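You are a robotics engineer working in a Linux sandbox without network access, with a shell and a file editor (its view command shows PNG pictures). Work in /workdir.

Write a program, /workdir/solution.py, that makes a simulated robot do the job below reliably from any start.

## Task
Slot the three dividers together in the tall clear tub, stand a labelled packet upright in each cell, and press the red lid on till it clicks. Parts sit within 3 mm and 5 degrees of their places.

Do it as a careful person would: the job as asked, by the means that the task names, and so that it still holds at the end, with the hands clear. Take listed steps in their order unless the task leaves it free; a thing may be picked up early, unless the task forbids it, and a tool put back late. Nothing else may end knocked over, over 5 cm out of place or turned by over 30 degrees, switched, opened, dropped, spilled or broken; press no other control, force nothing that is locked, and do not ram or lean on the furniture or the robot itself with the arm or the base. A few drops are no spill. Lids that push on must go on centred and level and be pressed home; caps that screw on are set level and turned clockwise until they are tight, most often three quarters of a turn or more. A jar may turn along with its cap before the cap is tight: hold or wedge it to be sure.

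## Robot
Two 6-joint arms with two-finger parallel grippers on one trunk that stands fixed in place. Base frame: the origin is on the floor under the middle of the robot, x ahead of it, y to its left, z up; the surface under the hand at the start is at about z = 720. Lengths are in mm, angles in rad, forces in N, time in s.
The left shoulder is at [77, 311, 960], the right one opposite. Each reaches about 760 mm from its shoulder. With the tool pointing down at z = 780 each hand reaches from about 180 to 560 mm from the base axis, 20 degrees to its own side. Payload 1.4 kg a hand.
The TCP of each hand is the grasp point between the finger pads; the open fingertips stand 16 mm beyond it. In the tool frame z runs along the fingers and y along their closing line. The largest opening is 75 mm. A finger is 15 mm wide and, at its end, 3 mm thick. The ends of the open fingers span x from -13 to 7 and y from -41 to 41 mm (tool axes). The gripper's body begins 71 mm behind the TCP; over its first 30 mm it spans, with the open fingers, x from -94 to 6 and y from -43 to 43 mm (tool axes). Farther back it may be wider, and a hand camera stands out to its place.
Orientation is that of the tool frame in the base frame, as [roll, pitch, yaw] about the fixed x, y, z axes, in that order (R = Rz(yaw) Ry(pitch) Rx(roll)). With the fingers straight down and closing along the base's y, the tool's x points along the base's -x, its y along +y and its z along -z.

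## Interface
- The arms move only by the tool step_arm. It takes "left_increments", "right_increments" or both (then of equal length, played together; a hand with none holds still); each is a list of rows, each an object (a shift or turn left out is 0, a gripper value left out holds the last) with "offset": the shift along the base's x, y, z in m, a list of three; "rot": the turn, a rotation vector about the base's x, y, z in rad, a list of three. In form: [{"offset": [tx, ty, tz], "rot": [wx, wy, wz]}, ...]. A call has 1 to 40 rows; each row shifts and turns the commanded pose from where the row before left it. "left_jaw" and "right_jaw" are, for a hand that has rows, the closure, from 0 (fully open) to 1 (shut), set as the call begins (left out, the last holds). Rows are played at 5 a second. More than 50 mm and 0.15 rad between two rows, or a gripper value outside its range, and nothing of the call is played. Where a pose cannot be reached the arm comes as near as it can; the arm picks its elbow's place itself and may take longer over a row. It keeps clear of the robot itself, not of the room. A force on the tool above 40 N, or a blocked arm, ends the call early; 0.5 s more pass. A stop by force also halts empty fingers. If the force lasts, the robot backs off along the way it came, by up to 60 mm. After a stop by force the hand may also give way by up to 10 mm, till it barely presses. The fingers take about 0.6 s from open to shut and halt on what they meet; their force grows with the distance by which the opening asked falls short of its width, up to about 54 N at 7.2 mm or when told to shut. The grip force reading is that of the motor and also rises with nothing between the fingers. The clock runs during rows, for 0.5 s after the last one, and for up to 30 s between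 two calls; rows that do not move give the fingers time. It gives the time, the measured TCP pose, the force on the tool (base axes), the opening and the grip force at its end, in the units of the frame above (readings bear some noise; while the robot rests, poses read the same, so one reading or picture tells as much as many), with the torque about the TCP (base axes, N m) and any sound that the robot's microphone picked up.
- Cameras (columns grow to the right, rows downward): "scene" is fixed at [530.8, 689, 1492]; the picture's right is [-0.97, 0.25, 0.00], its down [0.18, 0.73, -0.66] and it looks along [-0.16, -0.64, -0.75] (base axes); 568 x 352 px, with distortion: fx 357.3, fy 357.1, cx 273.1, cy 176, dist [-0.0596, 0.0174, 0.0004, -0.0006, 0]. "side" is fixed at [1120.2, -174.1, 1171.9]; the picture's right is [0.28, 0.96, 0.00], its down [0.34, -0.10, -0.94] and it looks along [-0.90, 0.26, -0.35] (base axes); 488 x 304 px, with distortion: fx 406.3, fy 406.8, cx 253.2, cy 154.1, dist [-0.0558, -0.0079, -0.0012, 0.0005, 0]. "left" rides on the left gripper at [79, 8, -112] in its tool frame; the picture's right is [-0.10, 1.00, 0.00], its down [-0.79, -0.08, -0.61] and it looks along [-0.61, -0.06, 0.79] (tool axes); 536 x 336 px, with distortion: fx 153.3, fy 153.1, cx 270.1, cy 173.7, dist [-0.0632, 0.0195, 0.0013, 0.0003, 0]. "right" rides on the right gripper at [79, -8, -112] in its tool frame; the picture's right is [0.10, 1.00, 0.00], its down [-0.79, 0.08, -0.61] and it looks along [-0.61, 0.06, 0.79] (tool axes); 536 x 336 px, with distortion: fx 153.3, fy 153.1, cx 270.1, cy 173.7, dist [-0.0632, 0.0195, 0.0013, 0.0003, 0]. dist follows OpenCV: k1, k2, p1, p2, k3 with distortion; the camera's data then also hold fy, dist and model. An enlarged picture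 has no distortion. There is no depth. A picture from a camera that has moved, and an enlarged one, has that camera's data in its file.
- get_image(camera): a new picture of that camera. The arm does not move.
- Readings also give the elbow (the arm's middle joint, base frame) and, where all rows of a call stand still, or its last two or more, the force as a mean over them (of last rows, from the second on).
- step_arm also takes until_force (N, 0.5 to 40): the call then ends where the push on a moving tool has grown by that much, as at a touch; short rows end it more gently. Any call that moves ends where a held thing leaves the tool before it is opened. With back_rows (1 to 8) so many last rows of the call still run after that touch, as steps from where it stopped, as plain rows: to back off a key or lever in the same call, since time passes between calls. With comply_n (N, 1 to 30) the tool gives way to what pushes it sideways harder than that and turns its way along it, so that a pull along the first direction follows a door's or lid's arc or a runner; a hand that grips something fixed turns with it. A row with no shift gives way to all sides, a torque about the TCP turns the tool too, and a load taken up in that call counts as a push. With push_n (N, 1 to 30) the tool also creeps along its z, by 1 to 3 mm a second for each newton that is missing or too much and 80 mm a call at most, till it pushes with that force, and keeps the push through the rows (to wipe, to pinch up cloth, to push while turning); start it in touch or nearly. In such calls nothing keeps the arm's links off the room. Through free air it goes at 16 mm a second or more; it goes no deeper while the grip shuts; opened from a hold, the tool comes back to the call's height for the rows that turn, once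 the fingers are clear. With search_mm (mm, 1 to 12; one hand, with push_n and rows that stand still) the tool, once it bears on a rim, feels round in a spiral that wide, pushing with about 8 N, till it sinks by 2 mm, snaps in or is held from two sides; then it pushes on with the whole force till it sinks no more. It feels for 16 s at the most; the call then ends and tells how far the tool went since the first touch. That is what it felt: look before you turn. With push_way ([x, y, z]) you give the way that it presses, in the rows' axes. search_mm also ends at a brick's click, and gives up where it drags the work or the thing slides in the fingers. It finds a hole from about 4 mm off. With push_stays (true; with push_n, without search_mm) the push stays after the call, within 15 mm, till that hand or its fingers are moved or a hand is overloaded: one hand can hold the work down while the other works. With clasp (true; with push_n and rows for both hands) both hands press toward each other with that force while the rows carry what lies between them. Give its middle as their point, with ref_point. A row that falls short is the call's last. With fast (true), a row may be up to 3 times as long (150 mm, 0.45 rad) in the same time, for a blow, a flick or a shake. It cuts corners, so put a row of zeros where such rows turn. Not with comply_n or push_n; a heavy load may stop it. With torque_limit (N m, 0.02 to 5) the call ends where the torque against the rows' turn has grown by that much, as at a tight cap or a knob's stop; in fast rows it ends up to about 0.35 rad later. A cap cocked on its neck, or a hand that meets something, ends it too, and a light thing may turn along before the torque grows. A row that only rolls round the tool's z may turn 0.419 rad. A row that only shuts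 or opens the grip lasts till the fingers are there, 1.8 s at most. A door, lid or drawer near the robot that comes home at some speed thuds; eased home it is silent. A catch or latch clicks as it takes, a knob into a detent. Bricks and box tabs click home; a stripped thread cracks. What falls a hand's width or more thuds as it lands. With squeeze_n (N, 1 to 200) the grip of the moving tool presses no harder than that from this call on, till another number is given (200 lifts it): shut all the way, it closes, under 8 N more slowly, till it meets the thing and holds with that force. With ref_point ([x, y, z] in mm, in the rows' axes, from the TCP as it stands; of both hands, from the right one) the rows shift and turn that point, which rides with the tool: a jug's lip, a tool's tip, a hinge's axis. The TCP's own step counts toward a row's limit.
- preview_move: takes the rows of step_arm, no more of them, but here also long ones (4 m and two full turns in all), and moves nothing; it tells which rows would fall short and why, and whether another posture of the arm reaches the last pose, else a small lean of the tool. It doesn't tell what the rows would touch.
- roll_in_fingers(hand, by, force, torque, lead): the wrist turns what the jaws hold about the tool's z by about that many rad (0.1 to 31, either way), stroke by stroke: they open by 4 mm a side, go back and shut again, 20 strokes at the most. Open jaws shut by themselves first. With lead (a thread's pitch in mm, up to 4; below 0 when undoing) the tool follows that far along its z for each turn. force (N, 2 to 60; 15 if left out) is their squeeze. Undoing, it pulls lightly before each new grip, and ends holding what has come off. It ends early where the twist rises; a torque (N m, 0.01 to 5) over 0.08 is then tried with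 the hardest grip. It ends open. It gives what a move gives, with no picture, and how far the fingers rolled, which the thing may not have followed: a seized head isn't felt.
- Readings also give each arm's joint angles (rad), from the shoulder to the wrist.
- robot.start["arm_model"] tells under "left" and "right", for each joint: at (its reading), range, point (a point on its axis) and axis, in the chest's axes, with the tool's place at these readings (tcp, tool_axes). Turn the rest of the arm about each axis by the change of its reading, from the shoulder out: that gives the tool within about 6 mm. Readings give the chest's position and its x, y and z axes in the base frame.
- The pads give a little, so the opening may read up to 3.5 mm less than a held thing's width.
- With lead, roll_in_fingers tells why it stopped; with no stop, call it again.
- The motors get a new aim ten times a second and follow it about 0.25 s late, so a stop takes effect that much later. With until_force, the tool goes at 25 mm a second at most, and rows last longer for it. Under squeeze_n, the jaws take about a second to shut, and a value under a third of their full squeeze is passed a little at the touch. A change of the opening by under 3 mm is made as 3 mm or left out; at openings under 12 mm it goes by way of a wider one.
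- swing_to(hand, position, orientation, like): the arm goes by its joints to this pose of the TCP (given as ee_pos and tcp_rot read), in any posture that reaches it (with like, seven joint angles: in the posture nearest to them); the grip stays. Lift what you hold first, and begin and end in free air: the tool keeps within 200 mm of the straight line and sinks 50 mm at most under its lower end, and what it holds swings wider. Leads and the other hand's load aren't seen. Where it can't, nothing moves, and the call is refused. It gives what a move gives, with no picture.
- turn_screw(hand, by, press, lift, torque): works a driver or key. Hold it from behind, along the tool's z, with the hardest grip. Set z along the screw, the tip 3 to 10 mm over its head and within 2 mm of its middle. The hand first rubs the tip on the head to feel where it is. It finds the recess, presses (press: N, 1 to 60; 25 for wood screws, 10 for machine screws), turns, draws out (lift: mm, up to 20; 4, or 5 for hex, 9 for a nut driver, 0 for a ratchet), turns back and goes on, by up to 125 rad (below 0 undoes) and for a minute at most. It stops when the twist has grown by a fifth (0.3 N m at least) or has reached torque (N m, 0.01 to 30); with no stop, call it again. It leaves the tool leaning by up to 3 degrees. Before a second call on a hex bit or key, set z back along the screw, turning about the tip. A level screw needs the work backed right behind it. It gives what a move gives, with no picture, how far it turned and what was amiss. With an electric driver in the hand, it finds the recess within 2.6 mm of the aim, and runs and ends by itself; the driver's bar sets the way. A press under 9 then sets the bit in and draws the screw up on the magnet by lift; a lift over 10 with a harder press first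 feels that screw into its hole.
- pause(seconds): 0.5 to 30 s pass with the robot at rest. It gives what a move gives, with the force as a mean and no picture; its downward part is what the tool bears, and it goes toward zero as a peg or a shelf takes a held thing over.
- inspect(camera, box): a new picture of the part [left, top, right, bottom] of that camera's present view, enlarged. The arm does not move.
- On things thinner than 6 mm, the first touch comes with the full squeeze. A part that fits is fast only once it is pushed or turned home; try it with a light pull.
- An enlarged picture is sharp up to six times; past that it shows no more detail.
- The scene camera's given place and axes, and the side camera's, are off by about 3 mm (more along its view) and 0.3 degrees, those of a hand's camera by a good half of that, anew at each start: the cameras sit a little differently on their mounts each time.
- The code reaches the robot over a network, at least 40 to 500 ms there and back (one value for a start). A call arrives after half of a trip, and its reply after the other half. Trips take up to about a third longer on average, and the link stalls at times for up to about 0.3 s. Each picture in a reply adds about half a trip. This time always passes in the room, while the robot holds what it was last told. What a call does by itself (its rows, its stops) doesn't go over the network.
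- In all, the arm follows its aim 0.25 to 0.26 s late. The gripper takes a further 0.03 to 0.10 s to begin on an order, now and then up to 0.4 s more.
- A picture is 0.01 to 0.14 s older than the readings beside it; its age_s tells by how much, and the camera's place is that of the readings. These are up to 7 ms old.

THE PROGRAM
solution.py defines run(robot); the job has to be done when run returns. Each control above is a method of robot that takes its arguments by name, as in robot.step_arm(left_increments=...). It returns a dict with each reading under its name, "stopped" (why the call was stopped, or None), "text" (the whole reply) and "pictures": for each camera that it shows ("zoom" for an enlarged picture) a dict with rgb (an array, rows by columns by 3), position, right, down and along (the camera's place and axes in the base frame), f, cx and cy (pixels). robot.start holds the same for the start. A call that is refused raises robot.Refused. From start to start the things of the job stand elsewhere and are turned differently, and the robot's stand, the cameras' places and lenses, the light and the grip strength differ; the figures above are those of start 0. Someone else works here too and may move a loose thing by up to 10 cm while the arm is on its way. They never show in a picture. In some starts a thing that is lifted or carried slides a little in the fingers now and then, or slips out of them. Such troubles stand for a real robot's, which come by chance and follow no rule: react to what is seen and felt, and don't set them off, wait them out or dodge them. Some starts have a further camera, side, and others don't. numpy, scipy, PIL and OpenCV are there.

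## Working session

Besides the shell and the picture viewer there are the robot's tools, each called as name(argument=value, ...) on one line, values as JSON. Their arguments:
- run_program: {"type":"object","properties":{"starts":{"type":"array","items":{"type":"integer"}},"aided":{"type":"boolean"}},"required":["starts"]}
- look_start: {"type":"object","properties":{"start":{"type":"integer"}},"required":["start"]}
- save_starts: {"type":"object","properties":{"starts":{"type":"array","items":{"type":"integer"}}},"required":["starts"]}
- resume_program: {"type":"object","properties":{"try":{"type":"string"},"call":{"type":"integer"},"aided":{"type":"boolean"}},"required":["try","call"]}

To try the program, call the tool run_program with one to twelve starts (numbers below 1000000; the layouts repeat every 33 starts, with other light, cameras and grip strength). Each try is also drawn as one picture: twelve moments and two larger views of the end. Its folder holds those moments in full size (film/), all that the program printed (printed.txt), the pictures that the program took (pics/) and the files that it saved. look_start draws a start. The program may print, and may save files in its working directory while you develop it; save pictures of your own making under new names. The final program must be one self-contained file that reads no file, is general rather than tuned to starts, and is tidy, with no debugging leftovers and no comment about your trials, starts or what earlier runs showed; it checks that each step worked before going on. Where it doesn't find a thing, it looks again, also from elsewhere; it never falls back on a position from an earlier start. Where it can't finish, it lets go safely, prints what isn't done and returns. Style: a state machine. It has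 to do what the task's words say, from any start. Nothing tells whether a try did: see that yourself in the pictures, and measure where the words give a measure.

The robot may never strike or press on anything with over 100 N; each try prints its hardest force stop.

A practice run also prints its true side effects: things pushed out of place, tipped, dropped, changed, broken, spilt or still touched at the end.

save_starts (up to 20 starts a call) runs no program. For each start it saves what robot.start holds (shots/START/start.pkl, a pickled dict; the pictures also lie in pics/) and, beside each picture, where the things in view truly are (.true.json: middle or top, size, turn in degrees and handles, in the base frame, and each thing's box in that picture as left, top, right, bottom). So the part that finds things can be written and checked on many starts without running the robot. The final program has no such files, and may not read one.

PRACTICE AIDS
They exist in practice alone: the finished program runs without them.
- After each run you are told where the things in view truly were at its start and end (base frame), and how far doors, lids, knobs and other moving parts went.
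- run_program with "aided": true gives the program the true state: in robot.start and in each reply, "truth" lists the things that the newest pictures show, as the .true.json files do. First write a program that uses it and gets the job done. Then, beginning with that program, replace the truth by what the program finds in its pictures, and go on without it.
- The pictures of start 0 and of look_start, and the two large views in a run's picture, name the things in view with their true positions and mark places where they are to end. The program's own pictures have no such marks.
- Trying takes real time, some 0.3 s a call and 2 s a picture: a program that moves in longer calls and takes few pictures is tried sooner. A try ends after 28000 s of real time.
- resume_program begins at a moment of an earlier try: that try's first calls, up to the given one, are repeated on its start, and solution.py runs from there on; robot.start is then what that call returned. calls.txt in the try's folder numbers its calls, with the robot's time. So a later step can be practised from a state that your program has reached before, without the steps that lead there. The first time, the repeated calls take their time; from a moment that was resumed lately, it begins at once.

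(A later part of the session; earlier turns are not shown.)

```bash
cd /workdir && cat src/h_job.py
```

```text
# ---------------------------------------------------------------- the job

GATES = {SHORT: (106, 84), LONG: (106, 84), PACKET: (105, 74, 2), LID: (20, 13)}


class GiveUp(Exception):
    """The job cannot be finished."""


class Upset(Exception):
    """Something is not as planned; carries the state that deals with it."""


class Job:
    """The state machine: each state is a method that returns the next state."""

    def __init__(self, robot):
        self.world = World(robot)
        self.plan, self.tries, self.weighed = None, Counter(), False

    def attempt(self, verb, thing, most):
        self.tries[verb, thing] += 1
        if self.tries[verb, thing] > most:
            raise GiveUp(f"could not {verb} the {thing.shape.name}")

    # ---- moving

    def held(self, arm):
        return next((thing for thing in self.world.others() if thing.parent is arm), None)

    def load(self, arm):
        """The lowest corners of what the arm holds, or its fingertips, in the tool frame."""
        thing = self.held(arm)
        return apply(thing.local, thing.shape.bulk.points[np.argsort(thing.corners()[:, 2])[:4]]) if thing else TIPS

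    def floor(self, arm):
        """The height at which the arm's load clears everything on the table."""
        return CARRY + (0 if self.held(arm) else 35 if self.world.lid.parent else 10)

    def raised(self, arm, tool):
        return shift(z=max(0, self.floor(arm) - apply(tool, self.load(arm))[:, 2].min())) @ tool

    def rise(self, arm):
        arm.slide(self.raised(arm, arm.T), self.load(arm).mean(0))

    def go(self, arm, tool):
        arm.travel(self.raised(arm, tool), self.load(arm), self.floor(arm))

    def park(self, arm):
        if norm((arm.T - arm.post)[:3, 3]) > 40:
            arm.jaws(75)
            self.go(arm, arm.post)

    def peer(self, arm, target, swerve, roll):
        """Points the hand at a place from above."""
        out = target - arm.link.base
        bearing = math.atan2(out[1], out[0]) + swerve
        at = apply(upright(*arm.link.base[:2], TABLE + 220, bearing), (np.clip(norm(out[:2]) - 50, 270, 440), 0, 0))
        lean = np.cross((0, 0, -1), target - at) / norm(target - at)
        tool = pose(rot(lean * min(1, 0.6 / norm(lean))), at) @ turn(z=bearing + roll) @ DOWN
        if np.isfinite(strain(arm, tool)):
            self.go(arm, tool)

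    def place(self):
        return self.plan.parent.T @ self.plan.target if self.plan.parent else self.plan.target

    def goal(self, height=0.0):
        """The tool pose that holds the thing that high over its place."""
        return shift(z=height) @ self.place() @ inv(self.plan.thing.local)

    # ---- looking

    def find(self, things, near=None):
        """Searches near a place, then the whole bench."""
        world = self.world
        for thing in things:
            for member in [thing] + world.inside(thing):
                member.found = False
        if near is not None and world.seek(things, [(near[0] - 157, near[0] + 157, near[1] - 157, near[1] + 157)]):
            return
        if not world.seek([t for t in things if not t.found], BENCH):
            raise GiveUp(f"could not find the {things[0].shape.name}")

    def watch(self):
        """Makes sure that the thing is still held, and measures it and the tub that it goes to."""
        world, (_, thing, arm, _, _, parent, _) = self.world, self.plan
        if arm.gap < 0.8:
            raise Stopped(arm)
        if parent in world.look([thing, parent] if parent else [thing]):
            raise Upset(self.follow_tub)

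    # ---- states

    def survey(self):
        world = self.world
        for arm in world.arms:
            self.park(arm)
        scene, kinds = world.cameras[0], ([world.rest], [world.lid], world.packets, [world.tub])
        for things in kinds[:3]:
            world.seek(things, BENCH, [scene])
        for camera in world.cameras[1:]:
            world.look(world.others(world.rest), [scene, camera])
        for things in kinds:
            if not all(thing.found for thing in things):
                self.find([thing for thing in things if not thing.found])
        world.mark_area()
        return self.calibrate

    def calibrate(self):
        world = self.world
        for arm, camera in zip(world.arms, world.cameras[1:]):
            for swerve, roll in (0, 0), (0.25, 1.2), (-0.25, 0), (0.1, -1.2):
                self.peer(arm, apply(world.tub.T, (0, 0, 50)), swerve, roll)
                world.look([world.tub, *world.dividers], [world.cameras[0], camera])
            self.park(arm)
        return self.choose

    def choose(self):
        world = self.world
        shape = next(filter(world.loose, SEATS), None)
        if not shape:
            return self.press
        self.plan = (not self.weighed and plan_restanding(world)) or plan_seating(world, shape) or plan_restanding(world)
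        self.weighed = True
        if not self.plan:
            raise GiveUp(f"could not reach to put the {shape.name} in its place")
        return self.approach

    def approach(self):
        world, (_, thing, arm, approach, *_) = self.world, self.plan
        self.attempt("pick up", thing, 7)
        for other in world.arms:
            if other is not arm:
                self.park(other)
        arm.jaws(opening_for(thing))
        self.go(arm, thing.T @ approach)
        if world.look([thing]):
            self.find([thing.parent or thing], thing.T[:3, 3])
            return self.choose
        return self.grip

    def grip(self):
        world, (_, thing, arm, approach, grasp, *_) = self.world, self.plan
        way = HANDLING[thing.shape]
        arm.slide(shift(z=30) @ thing.T @ approach)
        if world.look([thing]):
            self.rise(arm)
            return self.approach
        arm.settle(shift(z=30) @ thing.T @ approach, TIPS, 1.5, 6)
        arm.slide(thing.T @ approach, stride=4)
        arm.settle(thing.T @ approach, TIPS, 1.3, 2.5)
        grasp = shift(*((inv(thing.T) @ arm.T - grasp)[:3, 3] * (1, 0, 1))) @ grasp
        arm.jaws(0, way.squeeze)
        if not 0.8 < arm.gap < way.width + 4:
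            arm.jaws(opening_for(thing))
            self.rise(arm)
            return self.approach
        thing.put(inv(grasp), doubt((0.4, 1, 0.4, 1, 0.3, 1), grasp[:3, 3]), arm)
        return self.lift

    def lift(self):
        self.rise(self.plan.arm)
        self.world.look([self.plan.thing])
        return self.carry

    def carry(self):
        self.go(self.plan.arm, self.goal())
        self.watch()
        return self.insert

    def insert(self):
        _, thing, arm, _, _, parent, _ = self.plan
        self.attempt("seat", thing, 6)
        for height in GATES[thing.shape] if parent else (25,):
            if arm.miss(self.goal(height), self.load(arm))[1] > 8:
                arm.slide(self.goal(height), self.load(arm).mean(0), 6, 24)
            within = 1.0 if parent and height < 100 else 2.0
            for _ in range(4):
                arm.settle(self.goal(height), self.load(arm), within, 4 if height > 15 else 2.5)
                self.watch()
                if arm.miss(self.goal(height), self.load(arm))[0] < 1.6 * within:
                    break
        if not (parent and thing.shape is PACKET):
            arm.slide(self.goal(-3), self.load(arm).mean(0), 6, 30)
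            self.watch()
        return self.release if arm.miss(self.goal(), self.load(arm))[1] < 8 else self.lift

    def release(self):
        _, thing, arm, _, _, parent, target = self.plan
        local = inv(parent.T) @ thing.T if parent else thing.T
        level = upright(*local[:2, 3], target[2, 3], yaw_of(local))
        if not parent:
            thing.stand(level)
        elif thing.shape is LID:
            thing.put(local, doubt((2, 3)), parent)
        elif thing.shape is PACKET:
            thing.put(level, doubt((1.5, 1, 1.5, 1.5, 1.5, 0.5)), parent)
        else:
            thing.put(target, doubt((0.3, 0.4)), parent)
        arm.jaws(opening_for(thing))
        self.rise(arm)
        arm.jaws(75)
        return self.check

    def check(self):
        world, thing, parent = self.world, self.plan.thing, self.plan.parent
        world.look([thing, parent] if parent else [thing])
        if parent:
            index, off, askew = thing.misfit()
            if off < (4 if thing.shape is LID else 2.7) and askew < (1.5 if thing.shape is LID else 4) * DEG:
                thing.seat = index
        return self.choose

    def follow_tub(self):
        raise GiveUp("tub gone")

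    def recover(self):
        for arm in self.world.arms:
            self.rise(arm)
        self.world.look([self.plan.thing, self.world.tub])
        raise GiveUp("stopped")

    def press(self):
        world, lid = self.world, self.world.lid
        self.attempt("press home", lid, 3)
        self.plan = plan_pressing(world)
        if not self.plan:
            raise GiveUp("could not reach to press the lid")
        arm, grasp = self.plan.arm, self.plan.grasp
        for other in world.arms:
            if other is not arm:
                self.park(other)
        arm.jaws(PRESSING.opening)
        self.go(arm, lid.T @ grasp)
        world.look([lid, world.tub])
        arm.slide(shift(z=28) @ lid.T @ grasp)
        arm.settle(shift(z=28) @ lid.T @ grasp, TIPS, 2.0)
        arm.slide(lid.T @ grasp, stride=6)
        arm.sounds = ""
        for force in 20, 27, 32:
            arm.bear_down(force)
            if arm.sounds:
                break
        self.rise(arm)
        return self.finish if arm.sounds else self.press

    def finish(self):
        for arm in self.world.arms:
            self.park(arm)
        self.world.look([self.world.lid, self.world.tub])
        print("Done.")


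def run(robot):
    job = Job(robot)
    state = job.survey
    try:
        while state:
            try:
                state = state()
            except Upset as upset:
                state = upset.args[0]
            except Stopped:
                state = job.recover
    except GiveUp as reason:
        print("Not finished:", reason)
```

```bash
cd /workdir && cat src/g_plan.py
```

```text
# ---------------------------------------------------------------- which hand takes what, and how

class Handling:
    """The ways to hold a shape: tool poses in its frame with their costs, the opening and the squeeze."""

    def __init__(self, pinches, width, opening, squeeze, leans=(0,)):
        tilts = np.arange(-20, 51, 5)
        self.grasps = np.array([at @ turn(y=-tilt * DEG) @ DOWN for at, _ in pinches for tilt in tilts])
        self.costs = np.array([cost + ((tilt - 12) / 25) ** 2 + (max(0, tilt - 30) / 12) ** 2
                               for _, cost in pinches for tilt in tilts])
        self.width, self.opening, self.squeeze, self.leans = width, opening, squeeze, leans


HANDLING = {
    SHORT: Handling([(shift(x, 0, 60), abs(x) / 25) for x in (0, -8, -35)], 3, 16, 30),
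    LONG: Handling([(shift(x, 0, 60), (x / 50) ** 2) for x in (-46, -38, -30, -24, 18, 24, 30)], 3, 16, 30),
    PACKET: Handling([(shift(x, 0, 88), (x / 14) ** 2) for x in (0, -14)], 3, 24, 12, (0, -7, 7, -14, 14)),
    LID: Handling([(shift(x, 0, 33), (x / 14) ** 2) for x in (0, -16)], 14, 40, 40),
    TUB: Handling([(upright(0, y, 98, 0), 0) for y in (-58.5, 58.5)]
                  + [(upright(71.5, 0, 98, yaw), 0.5) for yaw in (-math.pi / 2, math.pi / 2)], 3, 22, 50)}
PRESSING = Handling([(upright(0, 0, 27, k * math.pi / 4), abs(k) / 2) for k in (0, -1, 1)], 0, 56, 0)
CARRY, NARROW = TABLE + RIM + 10, 9
REGRASP, RESTAND = 6.0, 9.0

Plan = namedtuple("Plan", "cost thing arm approach grasp parent target")


def strain(arm, tools):
    """The cost of tool poses: it rises toward the arm's limits and is infinite beyond them."""
    q = arm.joints(tools) - arm.error(arm.q)
    room = np.minimum(q - arm.link.low, arm.link.high - q).min(-1) - 0.06
    return np.where(room > 0, 2 * (1 - room / 0.25).clip(0) ** 2, np.inf)


def crowding(tools, opening, points):
    """The cost of tool poses (n, 4, 4) for how near the hand comes to the points and the table."""
    solids, costs = gripper(opening), []
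    corners = np.concatenate([solid.points for solid in solids])
    for T in tools:
        near = apply(inv(T), points)
        near = near[(np.abs(near) < (115, 60, 210)).all(1)]
        room = min([solid.gap(near).min(initial=99) for solid in solids] + [apply(T, corners)[:, 2].min() - TABLE])
        costs.append(2 * max(0, 1 - (room - 2) / 7) ** 2 if room > 2 else np.inf)
    return np.array(costs)


def reach_costs(arm, poses, grasps):
    """Costs (..., half turn, grasp) of holding a thing at poses (..., 4, 4) and straight above them."""
    poses = poses[..., None, None, :, :]
    raised = poses.copy()
    raised[..., 2, 3] = np.maximum(poses[..., 2, 3] + 20, CARRY)
    holds = HALF_TURNS[:, None] @ grasps
    eased = strain(arm, arm.link.leaned(raised @ holds, raised[..., :3, 3], MOST_EASE))
    return np.maximum(strain(arm, poses @ holds), np.minimum(strain(arm, raised @ holds), eased + 2))


def hold_costs(arm, T, grasps, opening, points):
    """Like reach_costs for one pose, with the obstacles counted."""
    costs = reach_costs(arm, T, grasps)
    able = np.isfinite(costs)
    costs[able] += crowding((T @ HALF_TURNS[:, None] @ grasps)[able], opening, points)
    return costs


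def opening_for(thing):
    way = HANDLING[thing.shape]
    return way.width + NARROW if thing.parent and thing.T[2, 3] < TABLE + 10 else way.opening


def pick_options(arm, thing, points):
    """For each grasp: the cost of taking the thing so, the tool's approach and its hold, in the thing's frame."""
    way, top = HANDLING[thing.shape], shift(z=thing.shape.height - 8)
    leaning = np.array([top @ turn(x=lean * DEG) @ inv(top) @ way.grasps for lean in way.leans])
    costs = np.array([hold_costs(arm, thing.T, grasps, opening_for(thing), points) + abs(lean) / 3
                      for grasps, lean in zip(leaning, way.leans)])
    each = np.arange(len(way.grasps))
    lean, half = np.divmod(costs.reshape(-1, len(each)).argmin(0), 2)
    return costs[lean, half, each] + way.costs, HALF_TURNS[half] @ leaning[lean, each], HALF_TURNS[half] @ way.grasps


@lru_cache(None)
def seat_crowding(shape, index):
    """Crowding (half turn, grasp) of a seat by the tub and the short divider."""
    way = HANDLING[shape]
    points = np.r_[TUB.skin, apply(SEATS[SHORT][0], SHORT.skin)] if shape is LONG else TUB.skin
    tools = shift(z=TABLE) @ SEATS[shape][index] @ HALF_TURNS[:, None] @ way.grasps
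    return crowding(tools.reshape(-1, 4, 4), way.width, points + (0, 0, TABLE)).reshape(2, -1)


def seat_costs(arms, tubs, shape, index):
    """Costs (tub pose, arm, grasp) of holding a part in a seat."""
    return np.stack([(reach_costs(arm, tubs @ SEATS[shape][index], HANDLING[shape].grasps)
                      + seat_crowding(shape, index)).min(1) for arm in arms], 1)


def pairings(world, tubs, shape):
    """Costs (tub pose, free seat, loose part) of seating the parts in one go, and of doing it as best may be."""
    take = np.array([[pick_options(arm, part, world.obstacles(part, world.tub))[0] for arm in world.arms]
                     for part in world.loose(shape)])
    put = np.stack([seat_costs(world.arms, tubs, shape, index) for index in world.free_seats(shape)], 1)
    direct = (put[:, :, None] + take).min((3, 4))
    twice = (put + HANDLING[shape].costs).min((2, 3))[:, :, None] + take.min((1, 2)) + REGRASP
    return direct, np.minimum(direct, twice if shape in (PACKET, LID) else 100).clip(None, 100)


def free_places(world, thing, spots, room, under=None):
    """Upright poses at the spots (x, y, z), in the working area or on a thing under them, with that much room."""
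    shape, span = thing.shape, np.linspace(-0.5, 0.5, 9)
    poses = np.array([upright(*spot, k * math.pi / 12) for spot in spots for k in range(12)])
    foot = np.array(list(product(span * shape.length, span * shape.width, [5])))
    points = foot @ poses[:, :3, :3].transpose(0, 2, 1) + poses[:, None, :3, 3]
    free = world.area.gap(points).max(1) < (40 if under else 0)
    for other in world.others(thing, under, *world.inside(thing)):
        free[free] = other.shape.bulk.gap(apply(inv(other.T), points[free])).min(1) > room
    return poses[free]


def best_plan(world, thing, parent, targets, extras=0.0):
    """The cheapest way to bring the thing to one of the targets (poses on parent, with extra costs), or None."""
    best, way, points = None, HANDLING[thing.shape], world.obstacles(thing)
    for arm in world.arms:
        if not isinstance(thing.parent, Arm):
            take, approaches, holds = pick_options(arm, thing, points)
        elif thing.parent is arm:
            take, (approaches, holds) = np.zeros(1), [inv(thing.local)[None]] * 2
        else:
            continue
        for target, extra in zip(targets, np.broadcast_to(extras, len(targets))):
            costs = take + hold_costs(arm, parent.T @ target if parent else target, holds, way.width, points) + extra
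            half, k = np.unravel_index(costs.argmin(), costs.shape)
            if costs[half, k] < (best.cost if best else np.inf):
                best = Plan(costs[half, k], thing, arm, approaches[k], holds[k], parent, target @ HALF_TURNS[half])
    return best


def plan_restanding(world):
    """A move of the tub, where that makes the rest of the job much easier."""
    tubs = np.concatenate([[world.tub.T], free_places(world, world.tub, world.spots(15), 10)])
    tubs = tubs[norm(tubs[:, :3, 3] - tubs[0, :3, 3]) < 200]
    totals = norm(tubs[:, :3, 3] - tubs[0, :3, 3]) / 100
    for shape in filter(world.loose, SEATS):
        totals += [costs[linear_sum_assignment(costs)].sum() for costs in pairings(world, tubs, shape)[1]]
    better = [k for k in np.argsort(totals)[:40] if totals[k] + RESTAND < totals[0]]
    return best_plan(world, world.tub, None, tubs[better], totals[better])


def plan_staging(world, part, indices):
    """A move to a place on the table from where a new grip can bring the part to one of the seats."""
    way, places = HANDLING[part.shape], free_places(world, part, world.spots(25), 25)
    if part.shape is LID:
        on_rest = apply(world.rest.T, list(product((-20, 0, 20), (-15, 0, 15), [REST_TOP])))
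        places = np.concatenate([places, free_places(world, part, on_rest, 15, world.rest)])
    put = np.min([seat_costs(world.arms, world.tub.T[None], part.shape, index)[0] for index in indices], 0)
    onward = np.min([(reach_costs(arm, places, way.grasps).min(1) + costs + way.costs).min(1)
                     for arm, costs in zip(world.arms, put)], 0)
    take = [0 if part.parent is arm else pick_options(arm, part, world.obstacles(part))[0] for arm in world.arms]
    there = np.min([(reach_costs(arm, places, way.grasps).min(1) + costs).min(1)
                    for arm, costs in zip(world.arms, take)], 0)
    likely = np.argsort(there + onward)[:12]
    return best_plan(world, part, None, places[likely], onward[likely])


def plan_seating(world, shape):
    """The next move for the parts of a shape, from the best sharing of the seats among them."""
    (direct,), (costs,) = pairings(world, world.tub.T[None], shape)
    for i, k in sorted(zip(*linear_sum_assignment(costs)), key=lambda pair: costs[pair]):
        part, index = world.loose(shape)[k], world.free_seats(shape)[i]
        plans = [best_plan(world, part, world.tub, [SEATS[shape][index]])]
        if shape in (PACKET, LID) and (direct[i, k] > costs[i, k] or not plans[0]):
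            plans.insert(0, plan_staging(world, part, [index]))
        if any(plans):
            return next(filter(None, plans))
    return None


def plan_pressing(world):
    """The hand, astride the lid's handle, that can press on the lid with the shortest lever, or None."""
    lid, way = world.lid, PRESSING
    costs = np.array([hold_costs(arm, lid.T, way.grasps, way.opening, world.obstacles(lid, *world.inside(world.tub)))
                      + way.costs + norm(lid.T[:2, 3] - arm.link.base[:2]) / 50 for arm in world.arms])
    side, half, k = np.unravel_index(costs.argmin(), costs.shape)
    grasp = HALF_TURNS[half] @ way.grasps[k]
    plan = Plan(costs.min(), lid, world.arms[side], grasp, grasp, world.tub, SEATS[LID][0])
    return plan if np.isfinite(plan.cost) else None
```

```bash
cd /workdir && cat src/e_arm.py src/f_world.py
```

```text
# ---------------------------------------------------------------- moving a soft arm

class Stopped(Exception):
    """A move ended early."""


class Arm:
    """One arm, and the frame of its tool as it truly stands.

    The readings are off by the base's place, joint offsets, the wrist's sag, the first joint's slack and a
    rest that changes with posture; the belief learns these from the hand's camera. Each joint is aimed ahead of its
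    goal by what its friction holds it back.
    """

    REST_DOUBT = np.diag(np.square([0.1, 0.06, 0.06, 0.12, 0.12, 0.12])) * DEG ** 2
    LEADS = np.array([[-7.5, -17, -21, -10, -10, -10], [7.5, 24, 6, 9, 10, 10]]) * 1e-3
    STIFFNESS = np.repeat([80e3, 12e3], 3)

    def __init__(self, robot, side, belief, both):
        self.robot, self.side, self.belief, self.both = robot, side, belief, both
        self.link = Linkage(robot.start["arm_model"][side], np.round(robot.start["chest position"]))
        self.parent = Frame(belief, np.eye(4), (0, 0))
        self.parent.loosen(doubt((1, 1, 0, 10, 10, 6), self.link.base))
        fixed = belief.extend(np.diag(np.square([0.6, 0.5, 0.6, 2.5, 2.5, 2.5, 0.1, 0.1, 0.04])) * DEG ** 2)
        belief.mean[fixed][6:] = np.array([0.54, 0.56, -0.19]) * DEG
        self.rest = belief.extend(self.REST_DOUBT)
        self.span = slice(fixed.start, self.rest.stop)
        self.slack, self.gap, self.reply, self.known = 0.0, 75.0, robot.start, (None,)
        self.leads, self.adrift, self.sounds = self.LEADS.copy(), False, ""
        out = np.sign(self.link.base[1])
        self.post = shift(290, 360 * out, 1020) @ turn(z=-60 * DEG * out) @ turn(y=-30 * DEG) @ DOWN
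        for x, y, z in (400, 80, 800), (450, 280, 780), (300, 280, 950):
            self.q = self.link.inverse(shift(x, y * out, z) @ DOWN)
            belief.confine(motion(self, self.T)[3:], (4, 5, 3))
        self.q = self.aim = self.link.inverse(read_pose(robot.start, side))

    def joints(self, tools):
        return self.link.inverse(inv(self.parent.T) @ tools)

    def tool(self, q):
        return self.parent.T @ self.link.forward(q)[0]

    def error_terms(self, q, slack):
        T, axes, points = self.link.forward(q)
        terms = np.c_[np.eye(6), np.zeros((6, 3)), np.eye(6)]
        terms[[3, 4], [6, 7]] = -0.012 * np.cross(axes[3:5], apply(T, (-44, 0, -120)) - points[3:5])[:, 2]
        terms[0, 8] = slack
        return terms

    def error(self, q, slack=0.0):
        return self.error_terms(q, slack) @ self.belief.mean[self.span]

    def angles(self):
        return self.q + self.error(self.q, self.slack)

    def posture(self):
        """The believed pose of the tool, the basis of its errors, and the places of the joints."""
        errors = self.belief.mean[self.span]
        key = self.q.tobytes(), errors.tobytes()
        if key != self.known[0]:
            terms = self.error_terms(self.q, self.slack)
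            T, axes, points = self.link.forward(self.q + terms @ errors)
            twists = np.c_[axes @ T[:3, :3], np.cross(axes, T[:3, 3] - points) @ T[:3, :3]]
            self.known = key, T, twists.T @ terms, points
        return self.known[1:]

    @property
    def T(self):
        return self.parent.T @ self.posture()[0]

    @property
    def basis(self):
        return self.posture()[1]

    def limbs(self):
        joints, cube = apply(self.parent.T, self.posture()[2]), np.array(list(product((-36, 36), repeat=3)))
        motor = joints[4] + 70 * np.sign(joints[4] - self.link.base) * np.abs(self.link.forward(self.q)[1][4])
        return [Solid(np.r_[a + cube, b + cube]) for a, b in zip(joints[:5], [*joints[1:5], motor])]

    def note(self, reply):
        """Takes in new readings; an idle arm creeps, too."""
        q = (self.link.inverse(read_pose(reply, self.side)) + np.array(reply[self.side + "_joint angles"])[JOINTS]) / 2
        keep = math.exp(-0.02 - norm(q - self.q) / 0.5)
        self.belief.fade(self.rest, keep, (1 - keep ** 2) * self.REST_DOUBT)
        self.leads += (1 - keep) * (self.LEADS - self.leads) / 2
        self.slack, self.q = float(np.clip(self.slack + (q - self.q)[0] / 0.0035, -1, 1)), q
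        self.reply, self.gap = reply, reply[self.side + "_finger_gap"]

    def call(self, rows, **options):
        reply = self.robot.step_arm(**{self.side + "_increments": rows}, **options)
        for arm in self.both:
            arm.note(reply)
        self.sounds += reply.get("heard", "")
        if reply["stopped"]:
            self.aim, self.adrift = self.q, True
            raise Stopped(self)

    def play(self, aims):
        """Sends joint aims as rows of tool steps."""
        poses = [self.link.forward(self.aim)[0]]
        for aim in aims:
            poses.extend(line(poses[-1], self.link.forward(aim)[0], 45, 0.14))
        rows = [{"offset": ((b - a)[:3, 3] / 1000).tolist(), "rot": rotvec(b[:3, :3] @ a[:3, :3].T).tolist()}
                for a, b in zip(poses, poses[1:])]
        for first in range(0, len(rows), 40):
            self.call(rows[first:first + 40])
        self.aim = aims[-1]

    def follow(self, goals, learn=0.0):
        """Leads the joints through true angles; in free air it may learn from what they miss the last by."""
        ways = np.diff([self.angles(), *goals], axis=0)
        ways = np.sign(ways) * (np.abs(ways) * len(goals) > 0.001)
        readings = np.array([goal - self.error(goal, way[0] or self.slack) for goal, way in zip(goals, ways)])
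        leads = ((1 - ways) * self.leads[0] + (1 + ways) * self.leads[1]) / 2
        aims = [self.q + leads[0], *(readings + leads)]
        self.play(aims + aims[-1:] * 2)
        short = readings[-1] - self.q
        if self.adrift:
            self.aim, self.adrift = self.aim - short * (np.abs(short).max() > 0.02), False
        else:
            self.leads += learn * short.clip(-0.01, 0.01) * (0.75 * np.abs(ways[-1]) + np.outer((-0.25, 0.25), ways[-1]))

    def eased(self, tool, pivot):
        """Joint angles for a tool pose, leaning about pivot (tool frame) where the elbow would be too straight."""
        for angle in np.linspace(0, MOST_EASE, 29):
            q = self.joints(self.link.leaned(tool, apply(tool, pivot), angle))
            if q[2] > self.link.low[2] + 0.04:
                break
        return q.clip(self.link.low + self.error(self.q), self.link.high + self.error(self.q) - 0.02)

    def slide(self, tool, pivot=(0, 0, 0), stride=10, gently=0):
        """Goes in a straight line, the first mm of it gently: the wrist trails the more, the faster it goes."""
        poses = line(self.T, tool, 2, 0.01)
        self.follow([self.eased(T, pivot) for k, T in enumerate(poses)
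                     if 2 * k < gently or (len(poses) - 1 - k) % (stride // 2) == 0])

    def travel(self, tool, load, floor):
        """Swings to a pose, with the hand and the load's corners (tool frame) kept above floor."""
        corners = np.concatenate([load] + [solid.points for solid in gripper(round(self.gap))])
        start, end = self.angles(), self.eased(tool, load.mean(0))
        steps, path = 1 + int(np.abs(end - start) @ (1.5, 1.5, 1, 1, 1, 0.7) / 0.14), []
        for k in range(1, steps):
            q = start + (end - start) * k / steps
            while apply(self.tool(q), corners)[:, 2].min() < floor + min(20, 7 * k, 7 * (steps - k)):
                q[1] -= 0.005
            path.append(q)
        self.follow(path + [end], learn=0.3)

    def miss(self, tool, points):
        """How far points (tool frame) are from where the pose would put them: sideways and upward."""
        apart = apply(self.T, points) - apply(tool, points)
        return norm(apart[:, :2]).max(), apart[:, 2].mean()

    def settle(self, tool, points, within=1.0, leeway=4.0):
        """Nudges as few joints as will bring points (tool frame) over their places, at about their height."""
        pivot = np.mean(points, 0)
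        goal = self.eased(tool, pivot)
        for _ in range(5):
            aside, above = self.miss(self.tool(goal), points)
            if aside < within and abs(above) < leeway:
                break
            T, axes, centres = self.link.forward(self.angles())
            J = np.c_[70 * axes, np.cross(axes, apply(T, pivot) - centres) * (1, 1, within / leeway)].T
            wanted = J @ (goal - self.angles())
            steps = np.linalg.pinv(J * np.array(list(product((0, 1), repeat=6)))[1:, None]) @ wanted
            scatter = (np.abs(steps) > 1e-9) * (0.0012 + 0.1 * np.abs(steps)) * norm(J.T)
            self.follow([self.angles() + steps[np.hypot(norm(steps @ J.T - wanted), norm(scatter)).argmin()]], learn=0.6)

    def bear_down(self, force):
        """Winds up the joints' springs till the fingertips push straight down that hard, and unwinds them."""
        T, axes, centres = self.link.forward(self.angles())
        bends = -force * np.cross(axes, apply(T, TIPS.mean(0)) - centres)[:, 2] / self.STIFFNESS
        bends += bends.clip(*self.leads)
        ramp = np.linspace(0, 1, 11)
        self.play(self.q + np.outer(np.r_[ramp, np.ones(6), ramp[::-1], 0], bends))

    def jaws(self, opening, squeeze=30):
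        self.call([{"offset": [0, 0, 0]}] * (3 if opening else 7),
                  **{self.side + "_jaw": 1 - opening / 75}, squeeze_n=squeeze)


# ---------------------------------------------------------------- the things on the table

class Camera(Frame):
    """A camera, fixed in the room or riding on an arm."""

    def __init__(self, robot, name, belief, arm=None):
        self.robot, self.name, self.lens = robot, name, robot.start["pictures"][name]
        self.mount = (inv(read_pose(robot.start, name)) if arm else np.eye(4)) @ camera_pose(self.lens)
        super().__init__(belief, self.mount, (0.2, 0.2, 0.2, 1.8, 1.8, 3) if arm else (0.3, 0.3, 0.3, 3, 3, 6), arm)

    def view(self, points):
        """An enlarged picture of the points, or None if they are out of sight."""
        local, lens = apply(inv(self.T), points), self.lens
        slopes = local[:, :2] / np.maximum(local[:, 2:], 10)
        spread = np.minimum((slopes ** 2).sum(1, keepdims=True), 1)
        pixels = slopes * (1 + lens.get("dist", [0])[0] * spread) * lens["f"] + (lens["cx"], lens["cy"])
        size = np.array(lens["rgb"].shape[1::-1])
        M = motion(self, self.T)[:2]
        margin = 3 + 2 * lens["f"] * math.sqrt(np.trace(M @ self.belief.covariance @ M.T))
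        low, high = (pixels.min(0) - margin).clip(0, size), (pixels.max(0) + margin).clip(0, size)
        if (high - low).min() < 6:
            return None
        half = size * max(((high - low) / size).max(), 1 / 6) / 2
        middle = ((low + high) / 2).clip(half, size - half)
        frame = np.rint(np.r_[middle - half, middle + half]).astype(int).tolist()
        return View(self.robot.inspect(camera=self.name, box=frame)["pictures"]["zoom"], self)


class Thing(Frame):
    """A part of the job; it stands on the table, sits in another thing or is held by an arm."""

    def __init__(self, belief, shape):
        super().__init__(belief, np.eye(4), (0, 0))
        self.shape, self.found, self.seat = shape, False, None

    @property
    def form(self):
        return PINCHED_PACKET if self.shape is PACKET and isinstance(self.parent, Arm) else self.shape

    def corners(self):
        return apply(self.T, self.shape.bulk.points)

    def misfit(self):
        """For a part in the tub: its nearest seat, and how far its middle is off that and how far it is turned."""
        middle = shift(z=self.shape.height / 2)
        offs = np.array([twist(inv(seat @ half @ middle) @ self.local @ middle)
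                         for seat in SEATS[self.shape] for half in HALF_TURNS])
        best = (norm(offs[:, 3:]) + norm(offs[:, :3])).argmin()
        return int(best) // 2, norm(offs[best, 3:]), norm(offs[best, :3])

    def stand(self, T):
        lean = 0.8 if self.shape in (PACKET, LID) else 0.2
        self.put(T, doubt((lean, lean, 3, 4, 4, lean)))

    def unsettle(self, scale):
        """Allows for a nudge, or a slide in the fingers, since the thing was last seen."""
        if isinstance(self.parent, Arm):
            give = 0.5 if self.shape in (PACKET, TUB) else 0.05
            self.loosen(doubt(scale * np.array([give, 2, give, 2, 0.05, 2]), inv(self.local)[:3, 3]))
        elif self.parent:
            self.loosen(doubt(scale * np.array([0.2, 0.05, 0.1, 0.3, 0.2, 0.05])))
        else:
            self.loosen(doubt(scale * np.array([0, 0, 1.5, 2, 2, 0])))


Ghost = namedtuple("Ghost", "form T")
BENCH = [(230, 650, y, y + 315) for y in (-480, -165, 150)]
SEEN, CLEARLY_SEEN = 0.4, 0.55


class World:
    """The arms, cameras and things, and the looking that keeps the belief about them true."""

    def __init__(self, robot):
        self.belief = belief = Belief()
        self.arms = []
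        self.arms += [Arm(robot, side, belief, self.arms) for side in ("right", "left")]
        self.cameras = [Camera(robot, "scene", belief)] + [Camera(robot, a.side, belief, a) for a in self.arms]
        self.tub, self.rest, self.lid = (Thing(belief, shape) for shape in (TUB, REST, LID))
        self.dividers = [Thing(belief, shape) for shape, _ in RACKED]
        self.packets = [Thing(belief, PACKET) for _ in SEATS[PACKET]]
        self.parts = [*self.dividers, *self.packets, self.lid]
        self.base, self.area = Frame(belief, np.eye(4), (0, 0)), None
        for divider, (_, slot) in zip(self.dividers, RACKED):
            divider.put(slot, doubt((0.5, 0.05, 0.2, 0.5, 0.3, 0.05)), self.rest)

    def others(self, *things):
        return [t for t in (self.tub, self.rest, *self.parts) if t.found and t not in things]

    def inside(self, holder):
        return [part for part in self.parts if part.parent is holder]

    def loose(self, shape):
        return [part for part in self.parts if part.shape is shape and part.seat is None]

    def free_seats(self, shape):
        return sorted(set(range(len(SEATS[shape]))) - {part.seat for part in self.parts if part.shape is shape})

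    def mark_area(self):
        """Notes where things may be put down: between those of the job, short of the far side's clutter."""
        corners = np.concatenate([t.corners().clip(None, 490 if t.shape is PACKET else np.inf) for t in self.others()])
        self.area = Solid([(x + a, y + b, z) for x, y, _ in corners
                           for a, b, z in product((-10, 10), (-10, 10), (0, TABLE + RIM))])

    def spots(self, step):
        (x0, y0, _), (x1, y1, _) = self.area.points.min(0), self.area.points.max(0)
        return product(np.arange(x0, x1, step), np.arange(y0, y1, step), [TABLE])

    def obstacles(self, *ignored):
        chest = apply(shift(50, 0, 800), walls(250, 870, 65))
        return np.concatenate([chest[chest[:, 0] > 100]] + [apply(t.T, t.shape.skin) for t in self.others(*ignored)])

    def sightings(self, views, things):
        result = []
        for view in views:
            robot = [(gripper(round(arm.gap))[:-2], arm) for arm in self.arms]
            robot += [(arm.limbs(), self.base) for arm in self.arms if arm is not view.camera.parent]
            result += [Sighting(view, thing, robot + [(t.shape.opaque, t) for t in self.others(thing)])
                       for thing in things]
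        return result

    def look(self, things, cameras=None):
        """Measures the things anew; returns those that are not where they were believed to be."""
        points = np.concatenate([thing.corners() for thing in things])
        views = [view for view in (camera.view(points) for camera in cameras or self.cameras) if view]
        movable = dict.fromkeys(things + [t.parent for t in things if isinstance(t.parent, Thing)])
        before = self.belief.save()

        def attempt(doubted):
            self.belief.restore(before)
            for thing in movable:
                thing.unsettle(4 if any(thing in (t, t.parent) for t in doubted) else 1)
            prior, sightings = self.belief.save(), self.sightings(views, things)
            match(self.belief, sightings)
            return merit(sightings) - 5 * len(doubted), sightings, prior, self.belief.mean - prior[0]

        def below(share):
            return [t for t in things if support([s for s in best[1] if s.thing is t]) < share]

        best = attempt([])
        doubted = [t for t in below(CLEARLY_SEEN) if t.seat is None]
        if doubted:
            best = max(best, attempt(doubted), key=lambda result: result[0])
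        missing, (_, sightings, prior, change) = below(SEEN), best
        self.belief.restore(prior)
        fit(self.belief, [s for s in sightings if s.thing not in missing and support([s]) > 0.3], change, (2, 1.5, 1.2))
        return missing

    def sweep(self, thing, region, cameras):
        """Upright poses in the region (x from, to, y from, to) where the thing's outline shows: score, x, y, yaw."""
        x_range, y_range = np.reshape(region, (2, 2))
        corners = np.array(list(product(x_range + (-40, 40), y_range + (-40, 40), (TABLE, TABLE + RIM))))
        views = [view for view in (camera.view(corners) for camera in cameras) if view]
        grid = np.array(list(product(range(-50, 51, 5), range(-50, 51, 5), [0])))
        steps = [(grid @ view.camera.T[:3, :3]).T[..., None].astype(np.float32) for view in views]
        shape = rest_shape([(d.shape, d.local) for d in self.inside(thing)]) if thing is self.rest else thing.shape
        found = []
        for x, y, yaw in product(np.arange(*x_range, 105) + 52, np.arange(*y_range, 105) + 52,
                                 np.arange(0, math.pi, min(0.2, 14 / shape.length))):
            total = np.zeros(len(grid))
            for view, step in zip(views, steps):
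                sighting = Sighting(view, Ghost(shape, upright(x, y, TABLE, yaw)))
                if shape is not TUB:
                    sighting.cull()
                place, _, run, normal = sighting.outline(120)
                across, down, depth = step + place.T[:, None].astype(np.float32)
                columns, rows = view.centre[0] + view.f * across / depth, view.centre[1] + view.f * down / depth
                total += view.score(shape, columns, rows, run, normal, 2) / (worth(run).sum() + 2)
            found += [(total[k], x + grid[k, 0], y + grid[k, 1], yaw) for k in np.argsort(-total)[:12]]
        return found

    def seek(self, things, regions, cameras=None):
        """Searches the regions for lost things of one shape; tells whether all were found."""
        things, cameras = list(things), cameras or self.cameras
        found = np.array([row for region in regions for row in self.sweep(things[0], region, cameras)])
        for other in self.others():
            if not other.parent:
                found = found[other.shape.bulk.gap(apply(inv(other.T), found[:, 1:] * (1, 1, 0) + (0, 0, TABLE + 10))) > 8]
        for score, x, y, yaw in distinct(found[np.argsort(-found[:, 0])], (0, 1, 1, 0), 25, len(things) + 3):
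            if not things or score < 0.05 * len(cameras):
                break
            thing = things[0]
            thing.stand(upright(x, y, TABLE, yaw))
            group = [thing] + self.inside(thing)
            shown = group[1:] if thing is self.rest else group[:1]
            for member in group:
                member.found = True
            if len(self.look(shown, cameras)) < len(shown):
                things.pop(0)
            else:
                for member in group:
                    member.found = False
        return not things
```

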